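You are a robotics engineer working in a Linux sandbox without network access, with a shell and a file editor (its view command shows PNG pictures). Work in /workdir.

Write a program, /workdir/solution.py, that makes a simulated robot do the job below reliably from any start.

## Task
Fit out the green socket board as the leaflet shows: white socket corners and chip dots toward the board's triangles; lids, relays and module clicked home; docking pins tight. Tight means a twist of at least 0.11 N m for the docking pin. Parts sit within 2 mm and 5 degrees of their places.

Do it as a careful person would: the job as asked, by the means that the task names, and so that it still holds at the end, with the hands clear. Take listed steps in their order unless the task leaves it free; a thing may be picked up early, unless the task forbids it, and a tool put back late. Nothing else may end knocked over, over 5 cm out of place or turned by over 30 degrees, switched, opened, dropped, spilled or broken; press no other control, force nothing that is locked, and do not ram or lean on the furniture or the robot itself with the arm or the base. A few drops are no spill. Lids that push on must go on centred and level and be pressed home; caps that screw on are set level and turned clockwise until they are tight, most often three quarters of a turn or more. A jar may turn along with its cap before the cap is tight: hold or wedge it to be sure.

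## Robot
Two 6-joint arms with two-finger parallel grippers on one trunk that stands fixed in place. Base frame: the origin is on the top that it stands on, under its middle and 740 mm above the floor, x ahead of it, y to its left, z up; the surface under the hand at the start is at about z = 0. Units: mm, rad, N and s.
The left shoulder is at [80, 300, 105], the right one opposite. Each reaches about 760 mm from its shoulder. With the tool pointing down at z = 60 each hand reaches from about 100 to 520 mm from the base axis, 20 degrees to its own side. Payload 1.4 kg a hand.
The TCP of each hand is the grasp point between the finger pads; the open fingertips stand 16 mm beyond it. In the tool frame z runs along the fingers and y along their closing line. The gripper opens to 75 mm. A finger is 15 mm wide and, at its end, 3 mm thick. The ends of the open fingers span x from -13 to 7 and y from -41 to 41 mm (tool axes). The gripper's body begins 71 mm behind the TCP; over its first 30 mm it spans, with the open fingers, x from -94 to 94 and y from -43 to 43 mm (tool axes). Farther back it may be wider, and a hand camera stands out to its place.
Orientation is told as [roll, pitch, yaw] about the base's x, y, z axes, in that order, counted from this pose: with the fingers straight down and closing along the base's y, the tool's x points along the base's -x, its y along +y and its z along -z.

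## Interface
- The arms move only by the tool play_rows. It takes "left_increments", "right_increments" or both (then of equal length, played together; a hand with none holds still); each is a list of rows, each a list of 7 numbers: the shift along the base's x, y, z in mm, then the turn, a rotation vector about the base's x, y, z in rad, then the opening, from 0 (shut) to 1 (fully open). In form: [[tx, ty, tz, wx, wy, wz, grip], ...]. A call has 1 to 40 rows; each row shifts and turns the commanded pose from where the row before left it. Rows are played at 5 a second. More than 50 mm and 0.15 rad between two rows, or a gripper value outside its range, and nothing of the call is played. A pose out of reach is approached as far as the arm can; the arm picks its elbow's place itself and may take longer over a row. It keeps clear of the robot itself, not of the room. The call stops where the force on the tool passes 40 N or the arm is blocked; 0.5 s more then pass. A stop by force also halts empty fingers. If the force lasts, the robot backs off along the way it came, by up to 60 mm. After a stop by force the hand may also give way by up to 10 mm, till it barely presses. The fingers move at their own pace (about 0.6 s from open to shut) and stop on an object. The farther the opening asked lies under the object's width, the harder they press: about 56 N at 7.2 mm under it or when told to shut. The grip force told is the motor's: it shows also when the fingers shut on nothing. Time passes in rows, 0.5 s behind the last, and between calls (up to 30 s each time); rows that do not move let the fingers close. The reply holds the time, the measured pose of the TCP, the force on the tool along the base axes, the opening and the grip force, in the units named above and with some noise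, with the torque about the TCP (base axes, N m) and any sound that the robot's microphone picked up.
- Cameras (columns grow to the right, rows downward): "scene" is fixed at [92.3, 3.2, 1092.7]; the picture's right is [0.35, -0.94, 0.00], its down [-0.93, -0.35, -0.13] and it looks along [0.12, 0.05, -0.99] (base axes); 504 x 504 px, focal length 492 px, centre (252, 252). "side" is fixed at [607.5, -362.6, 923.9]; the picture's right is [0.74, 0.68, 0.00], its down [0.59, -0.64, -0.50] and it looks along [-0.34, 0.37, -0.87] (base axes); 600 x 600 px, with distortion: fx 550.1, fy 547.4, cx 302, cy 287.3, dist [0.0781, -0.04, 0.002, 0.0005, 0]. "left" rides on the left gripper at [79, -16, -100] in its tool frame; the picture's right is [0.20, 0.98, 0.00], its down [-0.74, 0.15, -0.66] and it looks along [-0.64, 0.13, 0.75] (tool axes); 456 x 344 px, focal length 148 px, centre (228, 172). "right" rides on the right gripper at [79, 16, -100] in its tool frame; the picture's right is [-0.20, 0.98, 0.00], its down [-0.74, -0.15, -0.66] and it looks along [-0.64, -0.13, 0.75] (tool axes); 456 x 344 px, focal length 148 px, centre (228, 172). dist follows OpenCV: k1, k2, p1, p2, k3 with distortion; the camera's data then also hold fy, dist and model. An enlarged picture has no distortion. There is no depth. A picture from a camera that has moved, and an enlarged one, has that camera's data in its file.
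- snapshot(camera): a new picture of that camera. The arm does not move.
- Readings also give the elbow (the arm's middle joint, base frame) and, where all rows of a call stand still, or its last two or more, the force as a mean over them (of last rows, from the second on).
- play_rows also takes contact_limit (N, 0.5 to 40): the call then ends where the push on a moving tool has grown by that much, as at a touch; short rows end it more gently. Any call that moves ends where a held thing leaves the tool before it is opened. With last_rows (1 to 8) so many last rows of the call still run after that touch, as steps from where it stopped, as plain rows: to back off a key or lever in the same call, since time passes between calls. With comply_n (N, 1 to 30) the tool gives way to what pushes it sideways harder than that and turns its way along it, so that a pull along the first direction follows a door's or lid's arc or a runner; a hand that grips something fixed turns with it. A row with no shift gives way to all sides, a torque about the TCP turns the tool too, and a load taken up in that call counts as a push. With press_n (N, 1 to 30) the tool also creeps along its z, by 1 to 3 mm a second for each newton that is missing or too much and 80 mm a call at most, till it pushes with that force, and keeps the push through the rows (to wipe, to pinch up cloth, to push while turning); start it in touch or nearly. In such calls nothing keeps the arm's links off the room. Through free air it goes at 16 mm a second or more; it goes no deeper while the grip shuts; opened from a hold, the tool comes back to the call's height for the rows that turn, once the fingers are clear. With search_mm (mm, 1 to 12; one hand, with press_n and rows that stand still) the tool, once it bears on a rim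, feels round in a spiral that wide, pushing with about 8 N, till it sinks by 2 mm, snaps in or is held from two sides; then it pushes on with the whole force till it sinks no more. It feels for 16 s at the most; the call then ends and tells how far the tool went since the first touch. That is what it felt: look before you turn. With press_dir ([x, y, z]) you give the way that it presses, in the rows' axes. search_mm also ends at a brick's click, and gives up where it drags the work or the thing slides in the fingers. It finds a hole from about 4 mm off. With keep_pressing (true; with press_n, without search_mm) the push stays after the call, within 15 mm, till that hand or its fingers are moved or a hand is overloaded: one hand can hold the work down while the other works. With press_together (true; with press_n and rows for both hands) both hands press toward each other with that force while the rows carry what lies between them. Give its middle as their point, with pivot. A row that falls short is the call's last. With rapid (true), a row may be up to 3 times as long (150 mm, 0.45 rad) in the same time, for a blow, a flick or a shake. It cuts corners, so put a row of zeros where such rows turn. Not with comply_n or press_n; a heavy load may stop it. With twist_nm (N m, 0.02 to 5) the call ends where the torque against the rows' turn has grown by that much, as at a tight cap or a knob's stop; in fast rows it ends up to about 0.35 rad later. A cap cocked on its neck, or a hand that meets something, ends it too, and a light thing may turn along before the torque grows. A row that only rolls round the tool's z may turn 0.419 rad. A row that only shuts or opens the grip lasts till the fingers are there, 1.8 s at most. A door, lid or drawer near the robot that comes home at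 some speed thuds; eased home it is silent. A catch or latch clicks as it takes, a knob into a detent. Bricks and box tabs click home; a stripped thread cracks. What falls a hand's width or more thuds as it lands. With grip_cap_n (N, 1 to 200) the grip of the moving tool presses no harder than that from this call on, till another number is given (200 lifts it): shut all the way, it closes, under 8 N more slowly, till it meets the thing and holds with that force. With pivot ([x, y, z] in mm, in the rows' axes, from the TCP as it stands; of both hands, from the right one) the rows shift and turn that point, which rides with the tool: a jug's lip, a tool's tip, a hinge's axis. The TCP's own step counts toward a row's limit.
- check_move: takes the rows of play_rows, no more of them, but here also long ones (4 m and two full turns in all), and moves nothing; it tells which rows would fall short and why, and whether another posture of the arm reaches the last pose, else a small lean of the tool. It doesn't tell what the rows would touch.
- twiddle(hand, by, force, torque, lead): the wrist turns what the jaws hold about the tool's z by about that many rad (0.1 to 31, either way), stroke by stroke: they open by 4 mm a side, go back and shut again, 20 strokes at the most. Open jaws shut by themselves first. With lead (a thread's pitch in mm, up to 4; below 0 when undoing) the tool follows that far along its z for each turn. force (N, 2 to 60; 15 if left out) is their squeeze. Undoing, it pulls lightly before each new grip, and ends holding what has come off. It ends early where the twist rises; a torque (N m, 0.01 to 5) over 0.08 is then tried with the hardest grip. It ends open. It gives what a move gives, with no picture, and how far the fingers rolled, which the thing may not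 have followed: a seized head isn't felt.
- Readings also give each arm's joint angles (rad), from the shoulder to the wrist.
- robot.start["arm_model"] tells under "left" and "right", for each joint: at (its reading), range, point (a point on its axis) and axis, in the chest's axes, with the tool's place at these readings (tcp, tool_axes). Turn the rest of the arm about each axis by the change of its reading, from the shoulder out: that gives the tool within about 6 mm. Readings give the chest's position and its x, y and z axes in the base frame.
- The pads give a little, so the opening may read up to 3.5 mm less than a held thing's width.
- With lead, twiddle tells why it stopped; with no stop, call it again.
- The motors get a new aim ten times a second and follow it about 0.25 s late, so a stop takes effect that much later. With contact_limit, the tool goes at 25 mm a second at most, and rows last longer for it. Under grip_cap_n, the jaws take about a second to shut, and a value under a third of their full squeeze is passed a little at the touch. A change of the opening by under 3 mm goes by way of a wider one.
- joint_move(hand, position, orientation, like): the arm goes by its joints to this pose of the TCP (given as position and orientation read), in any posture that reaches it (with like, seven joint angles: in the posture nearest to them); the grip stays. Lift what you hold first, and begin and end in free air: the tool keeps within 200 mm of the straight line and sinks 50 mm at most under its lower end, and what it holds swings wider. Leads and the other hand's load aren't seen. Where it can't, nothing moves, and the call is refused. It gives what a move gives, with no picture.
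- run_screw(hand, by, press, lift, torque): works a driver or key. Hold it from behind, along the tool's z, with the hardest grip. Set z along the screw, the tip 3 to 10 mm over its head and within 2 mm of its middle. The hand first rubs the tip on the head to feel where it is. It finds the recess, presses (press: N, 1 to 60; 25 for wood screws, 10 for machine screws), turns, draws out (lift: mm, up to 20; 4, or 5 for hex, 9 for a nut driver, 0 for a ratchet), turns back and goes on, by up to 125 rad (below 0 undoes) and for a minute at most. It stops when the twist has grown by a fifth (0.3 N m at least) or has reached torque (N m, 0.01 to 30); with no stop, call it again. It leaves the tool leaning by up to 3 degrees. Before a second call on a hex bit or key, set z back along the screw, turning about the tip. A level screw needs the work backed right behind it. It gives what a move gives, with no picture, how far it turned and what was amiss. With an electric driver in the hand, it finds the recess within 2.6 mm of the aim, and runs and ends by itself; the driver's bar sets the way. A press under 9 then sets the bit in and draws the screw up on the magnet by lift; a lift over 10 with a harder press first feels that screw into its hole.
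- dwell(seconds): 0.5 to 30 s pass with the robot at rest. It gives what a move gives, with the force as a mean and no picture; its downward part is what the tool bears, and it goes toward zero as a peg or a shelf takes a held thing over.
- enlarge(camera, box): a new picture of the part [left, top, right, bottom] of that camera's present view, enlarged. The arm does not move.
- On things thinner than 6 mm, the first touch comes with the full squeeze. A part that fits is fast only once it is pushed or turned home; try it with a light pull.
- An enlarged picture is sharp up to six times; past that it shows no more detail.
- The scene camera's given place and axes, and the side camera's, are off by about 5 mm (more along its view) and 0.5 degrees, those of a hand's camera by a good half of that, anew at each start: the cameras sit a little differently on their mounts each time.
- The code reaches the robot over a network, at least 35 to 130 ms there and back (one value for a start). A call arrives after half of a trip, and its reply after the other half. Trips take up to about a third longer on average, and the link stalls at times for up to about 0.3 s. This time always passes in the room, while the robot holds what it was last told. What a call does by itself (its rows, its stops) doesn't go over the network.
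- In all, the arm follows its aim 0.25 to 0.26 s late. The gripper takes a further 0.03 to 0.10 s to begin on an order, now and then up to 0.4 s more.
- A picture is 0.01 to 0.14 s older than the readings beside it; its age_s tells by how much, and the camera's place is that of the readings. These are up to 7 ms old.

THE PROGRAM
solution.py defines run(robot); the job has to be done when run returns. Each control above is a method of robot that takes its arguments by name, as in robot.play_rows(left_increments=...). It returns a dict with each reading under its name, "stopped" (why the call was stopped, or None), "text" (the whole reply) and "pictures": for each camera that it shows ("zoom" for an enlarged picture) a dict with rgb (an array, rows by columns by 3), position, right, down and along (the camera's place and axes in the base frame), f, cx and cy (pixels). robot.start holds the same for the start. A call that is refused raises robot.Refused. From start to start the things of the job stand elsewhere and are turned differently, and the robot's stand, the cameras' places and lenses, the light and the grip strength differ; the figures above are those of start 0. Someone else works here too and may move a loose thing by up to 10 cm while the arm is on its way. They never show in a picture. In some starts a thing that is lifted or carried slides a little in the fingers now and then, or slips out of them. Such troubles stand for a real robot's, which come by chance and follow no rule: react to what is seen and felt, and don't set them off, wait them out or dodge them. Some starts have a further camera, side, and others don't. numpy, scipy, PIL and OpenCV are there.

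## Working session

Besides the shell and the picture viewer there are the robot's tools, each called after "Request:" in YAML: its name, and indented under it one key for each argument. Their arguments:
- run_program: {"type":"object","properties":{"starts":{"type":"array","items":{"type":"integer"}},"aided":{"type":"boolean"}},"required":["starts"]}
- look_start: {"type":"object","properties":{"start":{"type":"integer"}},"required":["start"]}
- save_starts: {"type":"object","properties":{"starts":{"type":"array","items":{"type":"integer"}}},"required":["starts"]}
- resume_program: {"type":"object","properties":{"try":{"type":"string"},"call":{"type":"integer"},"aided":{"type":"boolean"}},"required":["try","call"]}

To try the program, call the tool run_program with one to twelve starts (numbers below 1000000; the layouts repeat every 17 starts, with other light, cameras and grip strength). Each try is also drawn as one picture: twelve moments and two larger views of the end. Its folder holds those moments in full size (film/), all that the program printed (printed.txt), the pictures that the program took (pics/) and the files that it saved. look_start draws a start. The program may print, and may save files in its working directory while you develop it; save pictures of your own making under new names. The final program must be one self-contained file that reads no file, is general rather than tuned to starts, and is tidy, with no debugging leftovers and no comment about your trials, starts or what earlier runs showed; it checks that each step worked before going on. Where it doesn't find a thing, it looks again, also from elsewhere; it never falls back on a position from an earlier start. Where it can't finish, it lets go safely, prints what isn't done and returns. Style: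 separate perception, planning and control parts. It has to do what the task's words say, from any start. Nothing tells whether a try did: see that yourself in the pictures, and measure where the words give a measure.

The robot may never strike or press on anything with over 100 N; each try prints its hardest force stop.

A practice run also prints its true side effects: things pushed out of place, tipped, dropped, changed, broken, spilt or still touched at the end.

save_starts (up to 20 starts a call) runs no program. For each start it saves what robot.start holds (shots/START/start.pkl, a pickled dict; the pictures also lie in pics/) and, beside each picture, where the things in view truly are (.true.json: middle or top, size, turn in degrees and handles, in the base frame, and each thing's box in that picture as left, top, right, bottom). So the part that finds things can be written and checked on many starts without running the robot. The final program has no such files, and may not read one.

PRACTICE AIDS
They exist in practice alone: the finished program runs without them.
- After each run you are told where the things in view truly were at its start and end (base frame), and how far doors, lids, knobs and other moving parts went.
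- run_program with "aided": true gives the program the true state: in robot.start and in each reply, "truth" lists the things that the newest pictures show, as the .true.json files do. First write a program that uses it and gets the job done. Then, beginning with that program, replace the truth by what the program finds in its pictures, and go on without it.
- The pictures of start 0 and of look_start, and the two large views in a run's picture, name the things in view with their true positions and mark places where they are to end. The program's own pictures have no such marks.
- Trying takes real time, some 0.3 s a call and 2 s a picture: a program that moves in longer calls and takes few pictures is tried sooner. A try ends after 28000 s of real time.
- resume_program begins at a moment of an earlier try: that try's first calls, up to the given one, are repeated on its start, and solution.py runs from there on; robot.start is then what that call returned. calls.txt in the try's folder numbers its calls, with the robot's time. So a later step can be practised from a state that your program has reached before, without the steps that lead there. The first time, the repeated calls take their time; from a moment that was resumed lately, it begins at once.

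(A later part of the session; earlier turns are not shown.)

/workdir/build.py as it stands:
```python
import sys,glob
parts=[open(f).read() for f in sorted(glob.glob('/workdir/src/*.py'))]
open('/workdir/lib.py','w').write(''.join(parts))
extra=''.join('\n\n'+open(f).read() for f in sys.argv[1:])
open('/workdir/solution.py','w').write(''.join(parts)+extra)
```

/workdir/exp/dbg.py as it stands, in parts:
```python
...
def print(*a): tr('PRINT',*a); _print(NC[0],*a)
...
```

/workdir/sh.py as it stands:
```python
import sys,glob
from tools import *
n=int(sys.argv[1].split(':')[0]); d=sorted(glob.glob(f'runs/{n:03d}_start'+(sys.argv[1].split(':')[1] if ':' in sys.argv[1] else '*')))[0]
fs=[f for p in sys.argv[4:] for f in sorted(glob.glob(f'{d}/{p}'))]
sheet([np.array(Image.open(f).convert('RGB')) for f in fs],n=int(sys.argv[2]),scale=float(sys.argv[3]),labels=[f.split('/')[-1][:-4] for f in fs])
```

View /tmp/s.png

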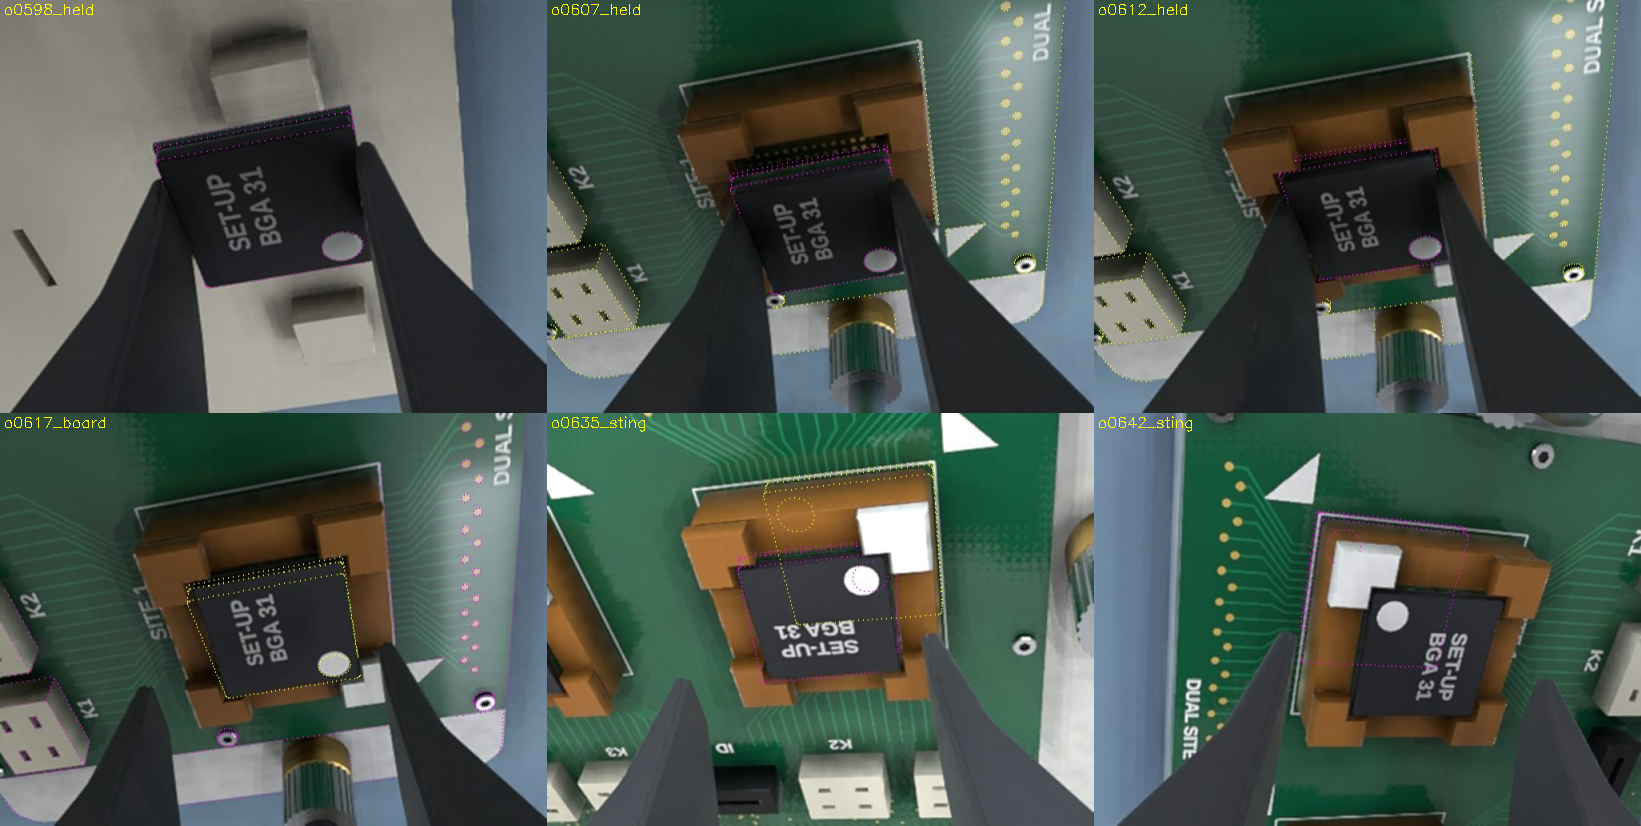

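```bash
cd /workdir && grep -n "^TIP\|^PAD" src/*.py; cat > exp/chipstat.py <<'E'
import glob,re,sys
for f in sorted(glob.glob('runs/0[23]*/trace.txt')):
    L=open(f).read().split('\n'); 
    for i,l in enumerate(L):
        if 'SEATED chip' in l:
            j=i
            while j>0 and '= take True' not in L[j]: j-=1
            held=next(x for x in L[j:] if 'fit_held' in x)
            k=j
            while 'fit_resting' not in L[k]: k-=1
            after=[x for x in L[i:i+6] if 'fit_seated' in x]
            print(f[5:-10],l.split()[0],'rest',L[k].split()[2],'| held',held.split('fit_held')[1].strip(),'|',' '.join(l.split()[3:]).replace('re 0.0 ',''),'|',after[0].split('fit_seated')[1] if after else '')
E
python3 exp/chipstat.py
```

```text
src/40_arm_model.py:7:PAD = np.array([0.0, 0.0, 8.0])
src/60_clearance.py:7:TIP = 16.0
025_start34 491 rest 0.61 | held 0.81 len 1007 [1.8 -0.0 -0.5][-0.7 0.8 0.2] | along 0.1 across -0.1 h 0.5 sz -0.71 [-0.4 -0.1 0.2] F[-4 -5 -2] w29.9 |  0.72 len 587 [0.4 0.1 -1.2][0.8 1.2 0.2]
025_start34 544 rest 0.79 | held 0.79 len 1008 [-0.3 -0.1 -0.1][0.3 -0.4 -0.1] | along -0.6 across 0.6 h 2.8 sz -0.94 [2.9 -0.5 -0.7] F[-2 3 2] w29.9 |  0.71 len 626 [-0.2 0.4 -1.2][1.0 1.7 0.2]
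025_start37 461 rest 0.65 | held 0.68 len 1005 [0.0 -1.4 -1.1][-0.8 0.9 0.9] | along -0.1 across 0.2 h -0.2 sz -0.89 [0.6 0.5 -0.2] F[-4 -2 0] w30.0 |  0.75 len 427 [1.2 0.1 -1.6][0.5 -4.1 0.8]
025_start37 505 rest 0.70 | held 0.61 len 1013 [-0.0 0.6 -1.2][0.7 -0.1 0.6] | along -0.6 across -0.2 h 0.1 sz -0.73 [1.0 -0.1 -0.6] F[-3 -2 -0] w29.9 |  0.70 len 781 [0.3 0.3 -0.6][-2.0 -1.0 -1.2]
025_start37 551 rest 0.66 | held 0.79 len 1030 [0.3 -0.5 -0.8][0.2 -0.1 0.9] | along -0.6 across -0.9 h 2.6 sz -0.89 [0.8 -0.2 -0.3] F[-5 -5 -1] w30.1 |  0.77 len 614 [0.2 0.6 -2.0][-2.3 -1.3 -1.5]
025_start39 485 rest 0.64 | held 0.66 len 1005 [0.5 -0.1 -1.3][0.1 -0.3 -0.0] | along -1.2 across -1.7 h 0.6 sz -0.89 [-0.1 0.3 -0.6] F[-2 -3 3] w29.6 |  0.66 len 985 [0.1 -0.2 -0.6][2.0 2.4 -0.0]
025_start39 526 rest 0.57 | held 0.78 len 978 [1.9 -0.2 -1.7][-1.0 0.5 -0.0] | along -1.5 across -0.1 h 3.8 sz -0.71 [-0.9 0.1 -0.2] F[-0 -2 2] w29.7 |  0.55 len 707 [0.2 -0.9 -1.0][-5.0 0.7 -0.8]
025_start39 573 rest 0.72 | held 0.78 len 1035 [-1.1 0.5 0.7][-1.1 -1.0 -0.2] | along -0.2 across 0.3 h 1.9 sz -0.89 [0.8 -0.3 -0.2] F[-3 2 -0] w30.0 |  0.62 len 899 [-0.2 -0.2 -0.0][0.0 0.0 -0.1]
025_start41 468 rest 0.61 | held 0.81 len 1006 [1.4 -0.2 -0.8][-0.7 0.9 0.6] | along 1.0 across 0.0 h 0.4 sz -0.72 [0.3 0.3 0.2] F[-5 -5 2] w29.5 |  0.53 len 855 [-0.3 -0.1 -0.0][0.0 -0.0 -0.1]
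025_start41 515 rest 0.73 | held 0.78 len 1008 [-0.4 -0.1 -0.4][0.4 -0.1 -0.1] | along -1.0 across 0.5 h 3.7 sz -0.92 [1.6 -0.6 0.2] F[-5 4 1] w29.8 |  0.60 len 904 [-0.2 0.3 -0.0][0.0 0.0 -0.2]
025_start43 511 rest 0.74 | held 0.71 len 1003 [1.3 -0.3 -0.6][-0.7 -0.7 0.4] | along -0.7 across -0.0 h 0.9 sz -0.89 [1.0 0.6 -0.3] F[-2 -4 1] w29.9 |  0.75 len 489 [-0.0 0.3 -2.4][-2.3 -2.0 -1.2]
025_start43 558 rest 0.63 | held 0.80 len 1013 [1.1 -0.2 -0.2][-0.3 1.0 0.4] | along 0.8 across 0.5 h 0.8 sz -0.70 [0.3 0.5 0.1] F[-2 -1 1] w29.7 |  0.65 len 591 [1.7 -0.0 -1.7][0.5 1.2 0.4]
025_start43 602 rest 0.69 | held 0.72 len 1056 [-1.5 -0.2 -0.9][0.5 -0.5 -0.7] | along 0.5 across 0.0 h -0.2 sz -0.89 [0.2 0.5 0.4] F[-0 0 -3] w29.9 |  0.54 len 894 [0.1 0.1 -0.0][0.0 -0.0 0.1]
025_start43 645 rest 0.85 | held 0.76 len 1058 [-1.1 -0.1 0.1][-0.0 -0.0 -0.2] | along 0.9 across -0.6 h -0.5 sz -0.72 [-0.5 -0.6 0.6] F[-4 5 -3] w29.8 |  0.74 len 587 [0.7 -0.6 -1.5][-0.1 1.2 0.3]
030_start18 437 rest 0.57 | held 0.82 len 1029 [1.0 -0.2 0.4][-0.7 1.0 0.7] | along -1.0 across -0.4 h 2.0 sz -0.71 [-0.5 0.6 -0.2] F[-3 -3 5] w30.2 |  0.60 len 849 [-0.8 -0.2 0.0][-0.2 -0.0 -0.2]
030_start18 483 rest 0.74 | held 0.75 len 1063 [-0.0 1.3 0.7][-0.1 -0.1 -0.1] | along 1.9 across -0.4 h -0.6 sz -0.63 [-0.2 -0.2 0.3] F[-2 1 1] w29.9 |  0.67 len 774 [0.1 0.0 -0.5][0.1 1.1 0.3]
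030_start19 459 rest 0.63 | held 0.68 len 998 [-0.1 -1.4 -1.6][-0.6 -0.1 -0.2] | along -1.0 across -0.1 h -0.9 sz -0.89 [0.6 0.1 0.3] F[-4 -4 1] w30.1 |  0.54 len 870 [-0.1 0.2 -0.5][0.4 0.6 -1.1]
030_start19 504 rest 0.63 | held 0.76 len 980 [0.3 0.8 -1.2][-0.2 1.4 -0.8] | along 0.4 across 0.2 h 0.2 sz -0.75 [1.5 1.1 -0.2] F[-3 -6 -1] w29.7 |  0.58 len 850 [0.3 -0.3 -0.1][0.7 0.1 -0.4]
030_start23 466 rest 0.77 | held 0.67 len 999 [1.3 -0.0 -0.0][-0.9 -0.7 0.1] | along 1.0 across -0.1 h 0.2 sz -0.90 [1.2 0.3 0.4] F[-3 -4 -2] w29.7 |  0.65 len 897 [0.4 -0.1 -0.4][-0.4 -0.0 -0.4]
030_start23 508 rest 0.75 | held 0.80 len 1038 [0.8 0.0 -0.5][-0.0 0.5 0.3] | along -0.0 across 0.3 h 0.4 sz -0.72 [0.3 0.2 0.0] F[-4 -4 1] w29.7 |  0.66 len 811 [-0.2 -0.1 -0.5][0.2 1.1 0.3]
030_start28 665 rest 0.77 | held 0.71 len 1000 [0.1 -0.2 -0.9][-0.4 -0.3 0.2] | along 0.3 across 0.1 h 0.4 sz -0.89 [1.2 0.2 0.1] F[2 2 1] w29.6 |  0.58 len 918 [-0.5 -0.1 -0.1][0.3 0.1 -1.0]
030_start28 713 rest 0.72 | held 0.60 len 1011 [0.2 -0.4 -0.0][1.0 -0.2 0.3] | along 0.3 across 0.4 h 0.4 sz -0.74 [0.6 -0.4 0.3] F[2 3 5] w29.7 |  0.51 len 850 [-0.2 0.2 -0.4][-0.7 0.3 -1.5]
030_start29 465 rest 0.81 | held 0.78 len 1010 [0.8 -0.5 -0.5][-0.8 0.1 -0.1] | along -0.2 across -0.7 h 0.3 sz -0.94 [2.2 0.5 0.1] F[-3 0 3] w30.1 |  0.65 len 842 [0.2 -0.4 -0.1][0.1 0.0 -1.0]
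030_start29 533 rest 0.76 | held 0.67 len 1027 [0.2 -0.3 -0.0][-0.5 -0.5 0.7] | along 1.2 across 0.0 h -0.3 sz -0.89 [-0.5 -1.2 0.5] F[-2 -2 1] w29.6 |  0.62 len 918 [0.4 0.2 -0.2][0.0 0.0 -0.2]
030_start30 487 rest 0.59 | held 0.82 len 1017 [1.3 -0.1 -0.2][-0.4 1.1 0.5] | along -0.2 across -0.6 h 1.5 sz -0.71 [-0.1 0.9 -0.1] F[-2 -2 2] w30.1 |  0.58 len 847 [-0.5 -0.1 -0.2][0.0 -0.3 -0.1]
030_start30 533 rest 0.65 | held 0.79 len 1036 [-0.1 -0.3 0.6][0.9 -1.0 -0.4] | along 2.6 across -0.0 h -0.9 sz -0.71 [-0.7 -0.4 0.1] F[-4 3 1] w29.8 |  0.57 len 875 [-0.4 -0.1 -0.3][-0.0 -0.5 -0.0]
032_start25 495 rest 0.78 | held 0.78 len 1006 [0.5 -0.3 -0.3][-0.7 -0.1 0.2] | along 0.0 across 0.4 h 1.7 sz -0.94 [-0.4 -0.1 0.5] F[-2 0 5] w29.9 |  0.66 len 909 [-0.4 -0.0 -0.4][-0.5 0.1 0.2]
032_start25 543 rest 0.84 | held 0.75 len 1009 [0.4 0.3 -0.4][0.7 -0.7 0.3] | along -0.9 across -0.8 h 2.3 sz -0.89 [1.3 0.6 -0.2] F[-3 -3 -1] w29.7 |  0.67 len 919 [-0.1 -0.3 -0.2][-0.2 0.1 -0.6]
032_start31 469 rest 0.81 | held 0.80 len 1021 [0.4 -0.3 -0.6][-0.5 -0.0 0.0] | along 0.0 across 0.1 h -0.1 sz -0.95 [0.4 0.2 -0.0] F[-2 -3 0] w29.8 |  0.65 len 927 [0.2 -0.1 -0.4][-0.2 -0.0 -0.7]
032_start31 514 rest 0.80 | held 0.74 len 1008 [0.3 -0.2 -0.6][0.7 -0.3 -0.2] | along 0.2 across -0.2 h -2.2 sz -0.90 [1.1 0.4 0.1] F[-2 -3 0] w29.7 |  0.67 len 869 [0.1 -0.8 -0.3][-0.3 0.0 -0.1]
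032_start32 509 rest 0.74 | held 0.78 len 1034 [0.5 -0.1 0.5][0.9 0.5 0.2] | along -0.6 across 1.1 h 2.3 sz -0.93 [-0.4 0.3 -0.2] F[-3 0 2] w30.0 |  0.60 len 950 [-0.4 0.3 -0.4][0.2 -0.0 0.4]
032_start32 561 rest 0.67 | held 0.59 len 983 [-0.1 1.5 -1.0][0.4 1.1 -0.7] | along -1.1 across -0.2 h 0.2 sz -0.73 [1.3 -0.4 -0.5] F[-2 -1 -1] w30.1 |  0.70 len 804 [-0.0 0.0 -0.4][-1.3 -0.2 -0.1]
032_start33 662 rest 0.75 | held 0.79 len 1016 [-0.5 0.0 -0.2][0.0 -0.1 -0.2] | along -3.9 across 1.1 h 1.1 sz -0.93 [-0.6 0.0 0.3] F[-1 -2 6] w30.1 |  0.61 len 885 [-0.0 0.4 -0.5][0.4 0.1 -0.7]
032_start33 710 rest 0.65 | held 0.61 len 989 [0.0 1.4 -1.7][1.0 0.7 0.4] | along -1.1 across 0.5 h 0.2 sz -0.74 [1.7 -0.7 -0.9] F[-1 -2 -1] w29.7 |  0.67 len 781 [-0.4 0.2 -0.5][-1.4 -0.0 -0.1]
032_start38 578 rest 0.69 | held 0.68 len 1007 [-0.0 -1.1 -0.8][-0.9 0.1 0.2] | along -1.8 across -1.1 h 1.4 sz -0.89 [0.3 -0.1 0.1] F[-7 -4 -1] w29.7 |  0.62 len 899 [-0.2 -0.1 -0.2][0.0 0.1 -0.4]
032_start38 626 rest 0.70 | held 0.61 len 996 [0.2 0.1 -0.5][0.4 -0.1 0.2] | along 1.1 across -0.2 h -0.2 sz -0.73 [0.7 0.1 -0.5] F[-3 -3 -1] w29.7 |  0.59 len 884 [-0.1 -0.6 0.0][1.0 -0.1 -1.0]
032_start44 481 rest 0.67 | held 0.69 len 1002 [0.8 -0.3 -1.1][0.0 -0.6 -0.1] | along 0.1 across -0.2 h 1.2 sz -0.89 [1.1 -0.5 0.4] F[-3 -3 -0] w29.6 |  0.60 len 876 [-0.5 -0.4 -0.4][-0.3 -0.2 -1.1]
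032_start44 529 rest 0.58 | held 0.78 len 1019 [1.2 -0.2 -1.0][-0.8 0.8 0.4] | along 0.0 across -0.3 h 2.1 sz -0.69 [0.3 0.1 0.2] F[-3 -3 -1] w30.0 |  0.51 len 889 [0.3 -0.4 2.3][-7.0 -0.1 -3.8]
032_start45 555 rest 0.69 | held 0.71 len 996 [0.4 -0.4 -1.2][-0.7 -0.5 0.2] | along -0.7 across 0.1 h 3.2 sz -0.89 [-0.4 0.0 0.1] F[-5 -6 -1] w30.0 |  0.63 len 893 [0.5 -0.2 -0.2][-0.4 -0.1 -0.4]
032_start45 612 rest 0.67 | held 0.82 len 989 [0.4 1.1 -1.8][-0.2 -0.5 -0.1] | along -1.1 across 0.3 h 0.8 sz -0.74 [1.5 -0.3 -0.1] F[-4 -6 -0] w29.9 |  0.53 len 980 [-0.3 -0.8 2.2][-8.8 -0.0 0.8]
032_start46 481 rest 0.79 | held 0.80 len 1000 [0.4 -0.1 -0.4][-0.4 0.1 0.1] | along 0.0 across 0.4 h 0.5 sz -0.94 [1.1 0.4 0.1] F[-1 3 6] w29.6 |  0.64 len 895 [0.0 -0.2 -0.3][-0.4 0.2 -0.3]
032_start46 535 rest 0.77 | held 0.69 len 1028 [0.3 0.0 -0.4][-0.3 -0.5 0.3] | along -0.3 across -0.5 h 1.2 sz -0.89 [0.1 1.2 -0.5] F[3 3 4] w29.8 |  0.59 len 865 [-0.1 -0.2 -0.4][0.4 0.5 -0.8]
```

```bash
cd /workdir && grep -v "search_shape\|_sight" runs/032_start25/trace.txt | awk '$1>=940 && $1<=1132' | cut -c1-190; ./py sh.py 032:25 3 0.8 'o09[6-9]*' 'o10[0-9]*sting*' 'o11[01]*sting*'
```

```text
 940   refused {'right': '[125 -347 22]'}
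 941   refused {'right': '[125 -351 22]'}
 942   refused {'right': '[125 -351 22]'}
 943   refused {'right': '[125 -342 22]'}
 944   refused {'right': '[125 -344 25]'}
 945   refused {'right': '[122 -344 26]'}
 946   refused {'right': '[122 -344 26]'}
 947   refused {'right': '[127 -344 26]'}
 948   refused {'right': '[127 -344 26]'}
 949   refused {'right': '[123 -344 30]'}
 950   refused {'right': '[123 -344 30]'}
 951   refused {'right': '[128 -344 30]'}
 952   refused {'right': '[128 -344 30]'}
 953   refused {'right': '[125 -344 34]'}
 954   refused {'right': '[125 -344 34]'}
 955   refused {'right': '[120 -344 34]'}
 956   refused {'right': '[129 -343 34]'}
 957   refused {'right': '[129 -343 34]'}
 958   refused {'right': '[127 -342 31]'}
 959   refused {'right': '[127 -342 31]'}
 961   refused {'right': '[132 -342 31]'}
 962   refused {'right': '[132 -342 31]'}
 963   refused {'right': '[132 -342 31]'}
 965   refused {'right': '[128 -343 28]'}
 966   refused {'right': '[128 -347 28]'}
 967   refused {'right': '[128 -347 28]'}
 968   refused {'right': '[128 -345 31]'}
 969   refused {'right': '[128 -345 31]'}
 970   refused {'right': '[127 -349 29]'}
 971   refused {'right': '[128 -349 31]'}
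 972   refused {'right': '[127 -344 31]'}
 973   refused {'right': '[128 -344 34]'}
 974   refused {'right': '[128 -344 34]'}
 974  = choose (black relay[125 -341 8](0, 1, 0), black relay in K2, Acc(right w22 gap4 lean33 at[140 -340 8] c16.4))  cpu 5s
 974  pick black relay[125 -341 8](0, 1, 0) Acc(right w22 gap4 lean33 at[140 -340 8] c16.4)
 979     fit_resting 0.74 len 569 [0.5 1.0 -0.1][0.1 0.6 0.5]
 979     recognise 0.69 len 546 (0, 0, 1)
 982     fit_resting 0.71 len 576 [0.2 0.2 -0.1][0.1 0.1 0.2]
 982     recognise 0.66 len 574 (0, 0, 1)
 989   SETBACK the right hand did not get hold of the black relay
 989  SETBACK the right hand did not get hold of the black relay
 989 PRINT Setback: the right hand did not get hold of the black relay.
 989 attempt black relay tries 12 failed 1
 992  STATE 992 t 1071.6 real 1333 cpu 89
1003  choose black relay tries 11 failed 1
1004   refused {'right': '[125 -347 22]'}
1005   refused {'right': '[125 -351 22]'}
1006   refused {'right': '[125 -351 22]'}
1007   refused {'right': '[125 -342 22]'}
1008   refused {'right': '[125 -344 25]'}
1010   refused {'right': '[127 -344 26]'}
1011   refused {'right': '[127 -344 26]'}
1017   refused {'right': '[132 -342 31]'}
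1018   refused {'right': '[132 -342 31]'}
1019   refused {'right': '[132 -342 31]'}
1024   refused {'right': '[127 -349 29]'}
1026   refused {'right': '[127 -344 31]'}
1027   refused {'right': '[128 -344 34]'}
1028   refused {'right': '[128 -344 34]'}
1028  = choose (black relay[125 -341 8](0, 1, 0), black relay in K2, Acc(right w22 gap6 lean28 at[140 -340 8] c15.0))  cpu 5s
1028  pick black relay[125 -341 8](0, 1, 0) Acc(right w22 gap6 lean28 at[140 -340 8] c15.0)
1032     fit_resting 0.70 len 766 [-6.7 4.2 -0.1][0.0 0.3 -1.3]
1032     recognise 0.70 len 766 (0, 1, 0)
1033     !!  {'right hand out of reach, approached as far as the arm can': "row 1 (row 1: the arm would meet the robot's body; short by 7.0 mm and 0.017 rad)"}
1035     fit_resting 0.70 len 766 [-0.0 0.0 -0.1][0.0 0.2 0.0]
1035     recognise 0.70 len 766 (0, 1, 0)
1036     !!  {'right hand out of reach, approached as far as the arm can': "row 1 (row 1: the arm would meet the robot's body; short by 5.0 mm and 0.0 rad)"}
1037     !!  {'right hand out of reach, approached as far as the arm can': "row 1 (row 1: the arm would meet the robot's body; short by 7.0 mm and 0.0 rad)"}
1038     !!  {'right hand out of reach, approached as far as the arm can': "row 4 (row 4: the arm would meet the robot's body; short by 3.0 mm and 0.0 rad)"}
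1039     !!  {'right hand out of reach, approached as far as the arm can': "row 1 (row 1: the arm would meet the robot's body; short by 3.0 mm and 0.0 rad)"}
1041     !!  {'right hand out of reach, approached as far as the arm can': "row 5 (row 5: the arm would meet the robot's body; short by 3.0 mm and 0.0 rad)"}
1042     !!  {'right hand out of reach, approached as far as the arm can': "row 6 (row 6: the arm would meet the robot's body; short by 3.0 mm and 0.0 rad)"}
1043     !!  {'right hand out of reach, approached as far as the arm can': "row 2 (row 2: the arm would meet the robot's body; short by 3.0 mm and 0.0 rad)"}
1045     !!  {'right hand out of reach, approached as far as the arm can': "row 1 (row 1: the arm would meet the robot's body; short by 6.0 mm and 0.017 rad)"}
1045   SETBACK the right hand did not get hold of the black relay
1045  SETBACK the right hand did not get hold of the black relay
1045 PRINT Setback: the right hand did not get hold of the black relay.
1045 attempt black relay tries 11 failed 2
1048    !!  {'right hand out of reach, approached as far as the arm can': "row 1 (row 1: the arm would meet the robot's body; short by 5.0 mm and 0.0 rad)"}
1048  STATE 1048 t 1102.9 real 1376 cpu 96
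1059  choose black relay tries 10 failed 2
1060   refused {'right': '[125 -347 22]'}
1061   refused {'right': '[125 -351 22]'}
1062   refused {'right': '[125 -351 22]'}
1063   refused {'right': '[125 -342 22]'}
1064   refused {'right': '[125 -344 25]'}
1071   refused {'right': '[132 -342 31]'}
1072   refused {'right': '[132 -342 31]'}
1073   refused {'right': '[132 -342 31]'}
1075   refused {'right': '[128 -343 28]'}
1076   refused {'right': '[128 -347 28]'}
1077   refused {'right': '[128 -347 28]'}
1078   refused {'right': '[128 -345 31]'}
1079   refused {'right': '[128 -345 31]'}
1080   refused {'right': '[127 -349 29]'}
1081   refused {'right': '[128 -349 31]'}
1082   refused {'right': '[127 -344 31]'}
1083   refused {'right': '[128 -344 34]'}
1084   refused {'right': '[128 -344 34]'}
1084  = choose (black relay[125 -341 8](0, 1, 0), black relay in K2, Acc(right w22 gap6 lean28 at[140 -340 8] c14.3))  cpu 6s
1084  pick black relay[125 -341 8](0, 1, 0) Acc(right w22 gap6 lean28 at[140 -340 8] c14.3)
1089     fit_resting 0.71 len 775 [-6.8 4.2 -0.0][0.0 0.4 -1.0]
1089     recognise 0.59 len 737 (0, 0, 1)
1089  choose black relay tries 10 failed 2
1090   refused {'right': '[120 -339 26]'}
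1091   refused {'right': '[122 -339 34]'}
1092  = choose (black relay[118 -336 8](0, 1, 0), black relay in K2, Acc(right w22 gap2 lean34 at[134 -336 8] c17.5))  cpu 5s
1092  pick black relay[118 -336 8](0, 1, 0) Acc(right w22 gap2 lean34 at[134 -336 8] c17.5)
1096     fit_resting 0.74 len 581 [0.0 0.2 -0.1][0.0 -0.1 0.2]
1096     recognise 0.63 len 618 (0, 0, 1)
1099     fit_resting 0.74 len 581 [-0.3 -0.1 -0.1][0.0 -0.0 -0.3]
1099     recognise 0.65 len 605 (0, 0, 1)
1102     !!  {'right hand out of reach, approached as far as the arm can': "row 2 (row 2: the arm would meet the robot's body; short by 3.0 mm and 0.0 rad)"}
1106   SETBACK the right hand did not get hold of the black relay
1106  SETBACK the right hand did not get hold of the black relay
1106 PRINT Setback: the right hand did not get hold of the black relay.
1106 attempt black relay tries 10 failed 3
1109    !!  {'right hand out of reach, approached as far as the arm can': "row 2 (row 2: the arm would meet the robot's body; short by 4.0 mm and 0.0 rad)"}
1109  STATE 1109 t 1138.2 real 1432 cpu 110
1121  choose black relay tries 9 failed 3
1121   choose black relay tries 9 failed 0
1122    refused {'right': '[120 -339 26]'}
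1123    refused {'right': '[122 -339 34]'}
1124    refused {'right': '[125 -339 33]'}
1125    refused {'right': '[125 -339 33]'}
1125    SETBACK no hand can get the black relay to its seat
1125   SETBACK no hand can get the black relay to its seat
1125  reconsider black relay
1125   _look_at [118.1 -336.0 8.0]
1129  SETBACK no hand can get the black relay to its seat
1129 PRINT Setback: no hand can get the black relay to its seat.
1129 attempt black relay tries 5 failed 0
1131  STATE 1131 t 1154.0 real 1457 cpu 115
```

View /tmp/s.png

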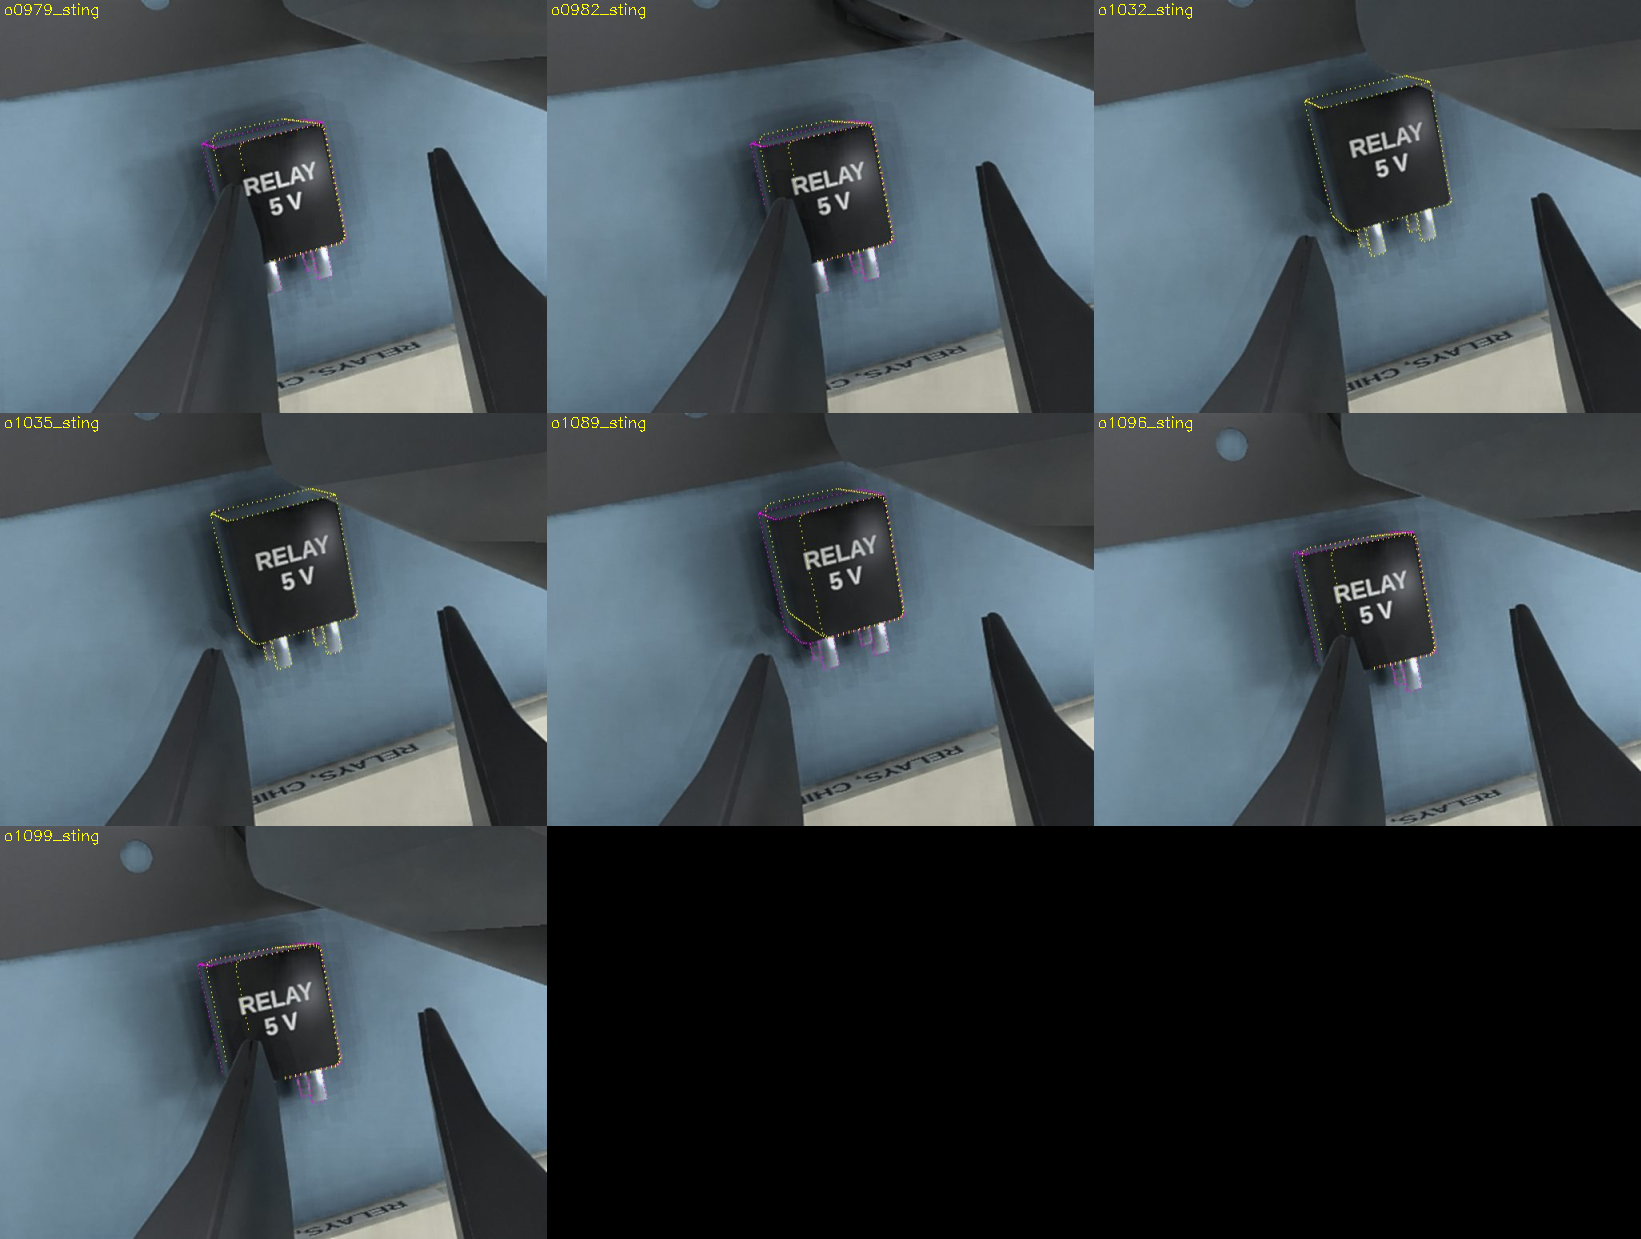

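```bash
cd /workdir && ls runs/032_start25 | grep -v "^[om][0-9]\|^state" ; sed -n 975,992p runs/032_start25/calls.txt | cut -c1-400; sed -n 120,200p exp/dbg.py; cat src/60_clearance.py src/62_routes.py
```

```text
calls.txt
film
film.png
first.pkl
pics
printed.txt
solution.py
trace.txt
975 1054.7 s check_move
976 1055.0 s check_move
977 1057.8 s play_rows
978 1058.6 s play_rows
979 1058.7 s enlarge
980 1059.9 s play_rows
981 1060.7 s play_rows
982 1060.8 s enlarge
983 1062.2 s play_rows
984 1063.0 s play_rows
985 1064.0 s play_rows
986 1065.2 s play_rows
987 1066.0 s play_rows
988 1066.7 s play_rows
989 1068.3 s play_rows
990 1069.1 s play_rows
991 1070.1 s play_rows
992 1071.6 s play_rows
    r=_hp(*a)
    if not r: tr('NO PAINT')
    return r
watch(Bench,'move_board',quiet=True,after=lambda s,a,r:f1(s.board[:2,3]))
def save(job):
    b,h,S=job.bench,job.hands,job.survey; first=S.first
    small=type('M',(),{})
    D=dict(nc=NC[0],start=START[0],board=b.board,tray=b.tray,fixtures=b.fixtures,strangers=b.strangers,hidden=S.hidden,blind=S.blind_spots,camera=S.camera,
      parts=[(KINDS.index(p.kind),p.pose,p.doubt,p.mounted) for p in b.parts],seats=[[b.parts.index(s.part) if s.part else None for s in st] for st in job.leaflet],
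      arms={s:(a.model.errors,a.opening) for s,a in h.arms.items()})
    for k in ('fixtures','strangers','hidden'): D[k]=[(so.corners.reshape(2,-1,3),f,g) for so,f,g in D[k]]
    if not os.path.exists('first.pkl'): pickle.dump((first.logarithms.astype(np.float16),first.seen),open('first.pkl','wb'))
    if len(glob.glob('state*.pkl')): D['start']=None
    pickle.dump(D,open(f'state{NC[0]}.pkl','wb')); tr('STATE',NC[0],'t',h.link.readings['t'],'real %.0f cpu %.0f'%(time.time()-T0,time.process_time()))
import glob; START=[None]
_refresh=Survey.refresh
def refresh(self):
    if not any(a.part for a in self.hands.arms.values()) and sys._getframe(1).f_code.co_name=='attempt': save(JOB[0])
    return _refresh(self)
Survey.refresh=refresh
def load(robot,path):
    D=pickle.load(open(path,'rb')); d=os.path.dirname(path); now=robot.start
    START[0]=next(x for x in (pickle.load(open(p,'rb'))['start'] for p in glob.glob(d+'/state*.pkl')) if x)
    class R: start=START[0]
    job=Job(R); job.hands.link.robot=robot; job.hands.link.readings=now if 'left_position' in now else robot.dwell(seconds=.5); b,S=job.bench,job.survey; NC[0]=D['nc']
    for k in ('fixtures','strangers','hidden'): D[k]=[(Solid('',*c),f,g) for c,f,g in D[k]]
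    b.board,b.tray,b.fixtures,b.strangers,S.hidden,S.blind_spots,S.camera=[D[k] for k in('board','tray','fixtures','strangers','hidden','blind','camera')]
    b.parts=[Part(KINDS[k],*x) for k,*x in D['parts']]; S.first=type('M',(),{})(); S.first.logarithms,S.first.seen=pickle.load(open(d+'/first.pkl','rb'))
    for st,ix in zip(job.leaflet,D['seats']):
        for s,i in zip(st,ix): s.part=None if i is None else b.parts[i]; s.finished=i is not None
    for s,a in job.hands.arms.items(): a.model.set_errors(D['arms'][s][0]); a.opening=D['arms'][s][1]
    job.prepare=lambda:None
    return job
CFG={}
if os.path.exists('/workdir/cfg.py'): exec(open('/workdir/cfg.py').read())
def run(robot):
    if robot.start.get('t',0)>1 or 'arm_model' not in robot.start: job=load(robot,CFG['state'])
    else: START[0]=robot.start; job=Job(robot)
    JOB[0]=job
    if 'skip' in CFG: job.leaflet=[st for k,st in enumerate(job.leaflet) if k not in CFG['skip']]
    if 'hook' in CFG: CFG['hook'](job)
    try: job.run()
    except Cap: _print('CAPPED')
    except BaseException: tr(traceback.format_exc()); raise
    finally: flush(); _print('calls',NC[0],'t',job.hands.link.readings['t'],'real %.0f cpu %.0f'%(time.time()-T0,time.process_time()))


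# ======================================================================
# Planning: keeping the hand, its load and the arm clear of things
# ======================================================================

TIP = 16.0
FINGER_LEVELS = [(TIP, -6, 6, 0, 3), (2, -20, 6.5, 0, 5.3), (-19, -40, 7, 0, 9.5), (-33, -60, 7, 0, 16),
                 (-42, -94, 7, 0, 24), (-57, -94, 7, 0, 32)]


class Hand:
    """The room that a gripper takes at one opening: points in its tool frame, each with a distance to keep."""

    def __init__(self, side, opening):
        camera_y = -16 if side == "left" else 16
        rails = 112 + max(0, opening - 35)
        self.solids = finger_solids(opening, FINGER_LEVELS) + [box(100, rails, -80, -57, -40)]
        points = np.concatenate([surface_points(solid, 4 if solid.corners[:, 2].min() > 0 else 11) for solid in self.solids])
        points = np.unique(points.round(2), axis=0)
        balls = np.array([(-44, 0, -z, 42) for z in (100, 130, 160)] + [(84, camera_y, -106, 24)]
                         + [(x, camera_y / 2, -128 + x / 4, 14) for x in (0, 20, 40, 60)], float)
        self.solids += [octagon(76, -175, -80, -44), box(36, 36, -124, -88, 84, camera_y), box(80, 24, -138, -105, 30, camera_y / 2)]
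        self.points = np.concatenate([points, balls[:, :3]])
        self.margins = np.concatenate([0.5 + 0.06 * (TIP - points[:, 2]), balls[:, 3]])

    @cached_property
    def clutter(self):
        return Clutter((solid, np.eye(4), 0.0) for solid in self.solids)


@lru_cache(maxsize=None)
def _hand(side, opening):
    return Hand(side, opening)


def hand_at(side, opening):
    return _hand(side, round(opening))


def arm_balls(points):
    """Balls, as middles and radii, that cover the upper arm, the forearm and the wrist."""
    _, shoulder, elbow, wrist, side, _ = points
    middles = np.concatenate([np.linspace(shoulder, elbow, 6), np.linspace(elbow, wrist, 6)[1:], [side]])
    return middles, np.full(len(middles), 48.0)


class Clutter:
    """Convex bodies on the table, each given as a solid, its pose and how far to grow it."""

    def __init__(self, bodies):
        self.bodies = list(bodies)
        count = max([len(solid.planes) for solid, _, _ in self.bodies], default=1)
        self.planes = np.zeros((len(self.bodies), count, 4), np.float32)
        self.low, self.high = np.zeros((2, len(self.bodies), 3))
        for number, (solid, frame, grow) in enumerate(self.bodies):
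            planes = solid.planes @ inverse(frame) - [0, 0, 0, grow]
            self.planes[number] = planes[np.arange(count) % len(planes)]
            corners = transform(frame, solid.corners)
            self.low[number], self.high[number] = corners.min(0) - grow, corners.max(0) + grow

    def room(self, points, margins, enough=20.0):
        """The least distance of the points from any body, less their margins; `enough` at the most."""
        reach = (np.broadcast_to(margins, len(points)) + enough)[:, None]
        above, below = points + reach, points - reach
        bodies = np.flatnonzero(((self.low < above.max(0)) & (self.high > below.min(0))).all(1))
        if not len(bodies):
            return enough
        near = ((self.low[bodies, None] < above) & (self.high[bodies, None] > below)).all(2)
        body, point = np.nonzero(near)
        if not len(body):
            return enough
        planes = self.planes[bodies[body]]
        distance = (np.einsum("nkj,nj->nk", planes[..., :3], points[point]) + planes[..., 3]).max(1)
        return min(enough, (distance - reach[point, 0]).min() + enough)


def arm_bodies(model, joints, opening):
    """An arm that stands still, as bodies for the other one to keep clear of."""
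    tool, points, _ = model.actual.chain(joints)
    bodies = [(solid, tool, 8.0) for solid in hand_at(model.side, opening).solids]
    for start, end in zip(points[1:4], points[2:5]):
        axes = Rotation.align_vectors([end - start], [EZ])[0].as_matrix()
        bodies.append((octagon(90, -40, np.linalg.norm(end - start) + 40), pose(start, axes), 5.0))
    return bodies + [(octagon(150, -60, 75), pose(points[2]), 5.0)]


def backed(tool, distance):
    return shifted(tool, -tool[:3, 2] * distance)


def rest_pose(model, heading=28 * DEG, radius=205, height=140):
    """The hand pointing down, at a heading that counts outward from straight ahead."""
    heading *= 1 if model.side == "left" else -1
    position = model.base + radius * np.array([math.cos(heading), math.sin(heading)])
    return pose([*position, height], rotation(EZ * heading) @ TOOL_DOWN)


def gateway(model, tool):
    """A pose over the open table from which the hand can head for a tool pose near the robot's body."""
    offset = tool[:2, 3] - model.base
    heading = math.atan2(offset[1], offset[0]) * (1 if model.side == "left" else -1)
    return rest_pose(model, np.clip(heading, -45 * DEG, 45 * DEG), 240)


class Mover:
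    """One arm among the things on the table, with its fingers at some opening and perhaps a load."""

    JOINT_MARGIN = 0.04
    ANY_RADIUS = (0, 999)

    def __init__(self, model, clutter, opening, load=None, tips_on_table=False):
        self.model, self.arm, self.clutter = model, model.actual, clutter
        self.hand = hand_at(model.side, opening)
        self.points, self.margins = self.hand.points, self.hand.margins
        if load is not None:
            self.points, self.margins = np.concatenate([self.points, load]), np.append(self.margins, np.full(len(load), 0.5))
        self.off_table = self.points[:, 2] < (-4 if tips_on_table else np.inf)

    def reaches(self, tool):
        return self.arm.margin(tool) > self.JOINT_MARGIN

    def room(self, joints, enough):
        """How far the hand, its load and the arm stay from touching anything; `enough` at the most."""
        tool, axes, _ = self.arm.chain(joints)
        points = transform(tool, self.points)
        middles, radii = arm_balls(axes)
        own = np.linalg.norm(points[::4, None] - middles[:6], axis=2) - radii[:6] - self.margins[::4, None] / 2
        return min(self.clutter.room(points, self.margins, enough), self.clutter.room(middles[4:], radii[4:], enough),
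                   (points[:, 2] - self.margins)[self.off_table].min(), own.min())

    def fits(self, tool, room=0.0):
        return self.reaches(tool) and self.room(self.arm.solve(tool), room + 1) >= room

    def leaned(self, tool, pivot=None, room=None):
        """The pose, leaned about a point toward or away from the arm's base as little as it takes; else None."""
        pivot = tool[:3, 3] if pivot is None else pivot
        axis = np.cross(unit(np.append(pivot[:2] - self.arm.base, 0)), EZ)
        for lean in sorted(range(-45, 61, 3), key=abs):
            result = pose(pivot) @ turn(axis, lean * DEG) @ pose(-pivot) @ tool
            if self.reaches(result) if room is None else self.fits(result, room):
                return result
        return None

    def _lifted(self, joints, height, radius=ANY_RADIUS):
        tool = self.arm.chain(joints)[0]
        offset = tool[:2, 3] - self.arm.base
        position = self.arm.base + unit(offset) * np.clip(np.linalg.norm(offset), *radius)
        result = self.leaned(pose([*position, max(height, tool[2, 3])], tool[:3, :3]))
        return joints if result is None else self.arm.solve(result)

    def _slack(self, route, worst):
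        """The least room along a route beyond what is wanted, which is little at its ends; gives up below `worst`."""
        steps = np.array([route[0]] + joint_steps(self.arm, route, 14.0, 0.1))
        way = np.append(0, np.cumsum(np.abs(np.diff(steps, axis=0) * [350, 350, 300, 200, 170, 100]).max(1)))
        wanted = np.minimum(np.minimum(way, way[-1] - way) * 0.2 - 1.5, 12.0)
        slack = 0.0
        for joints, room in zip(steps[1:-1], wanted[1:-1]):
            slack = min(slack, self.room(joints, max(room, 0) + 1) - room)
            if slack < worst:
                break
        return slack

    def _arch(self, start, end, heading, radius, height):
        """A route at some height and range of radius; given a heading, the wrist does its turning there."""
        middle = [self._lifted(joints, height, radius) for joints in (start, end)]
        if heading is not None:
            swing = self.arm.solve(rest_pose(self.model, heading))[0]
            middle[1:1] = [np.append(swing, joints[1:]) for joints in middle]
        return [start, self._lifted(start, height), *middle, self._lifted(end, height), end]

    def _arches(self, start, end):
        if gap(self.arm.chain(start)[0], self.arm.chain(end)[0])[0] < 45:
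            yield [start, end]
        for way in itertools.product((None, -20 * DEG), (self.ANY_RADIUS, (190, 400), (230, 300)), (90, 115, 145, 200)):
            yield self._arch(start, end, *way)

    def _exits(self, joints):
        """These joint angles, and others with more room to which the way from them is free."""
        tool, random = self.arm.chain(joints)[0], np.random.default_rng(0)
        nearby = (nudged(backed(tool, random.uniform(0, 90)), random.normal(size=6) * [50, 50, 30, 0.2, 0.2, 0.2]) for _ in range(120))
        roomy = (self.arm.solve(other) for other in itertools.chain([gateway(self.model, tool)], nearby) if self.fits(other, 15))
        return [joints, *itertools.islice((other for other in roomy if self._slack([joints, other], -4) >= -4), 8)]

    def _detours(self, start, end):
        pairs = itertools.product(enumerate(self._exits(start)), enumerate(self._exits(end)))
        for (_, first), (_, last) in sorted(pairs, key=lambda pair: pair[0][0] + pair[1][0]):
            yield [start, *self._arch(first, last, None, self.ANY_RADIUS, 0), end]

    def route(self, start, goal, allowed):
        """Joint waypoints from joint angles to a tool pose, over and round what is in the way; None if there are none."""
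        best, most = None, -10.0
        for routes, enough in ((self._arches, 0), (self._detours, -5)):
            for route in routes(start, self.arm.solve(goal)) if best is None else ():
                slack = self._slack(route, most)
                if slack > most and allowed(route):
                    best, most = route, slack
                if most >= enough:
                    break
        return best


def joint_steps(arm, route, shift, spin):
    """Joint angles along a route, so close together that the tool's steps stay under these sizes."""
    steps = []
    for start, end in zip(route, route[1:]):
        if np.abs(end - start).max() < 1e-4:
            continue
        tools = [arm.chain(joints)[0] for joints in np.linspace(start, end, 5)]
        longest = np.max([gap(a, b) for a, b in zip(tools, tools[1:])], axis=0)
        steps += list(np.linspace(start, end, math.ceil(4.3 * (longest / [shift, spin]).max()) + 1)[1:])
    return steps or [route[-1]]
```

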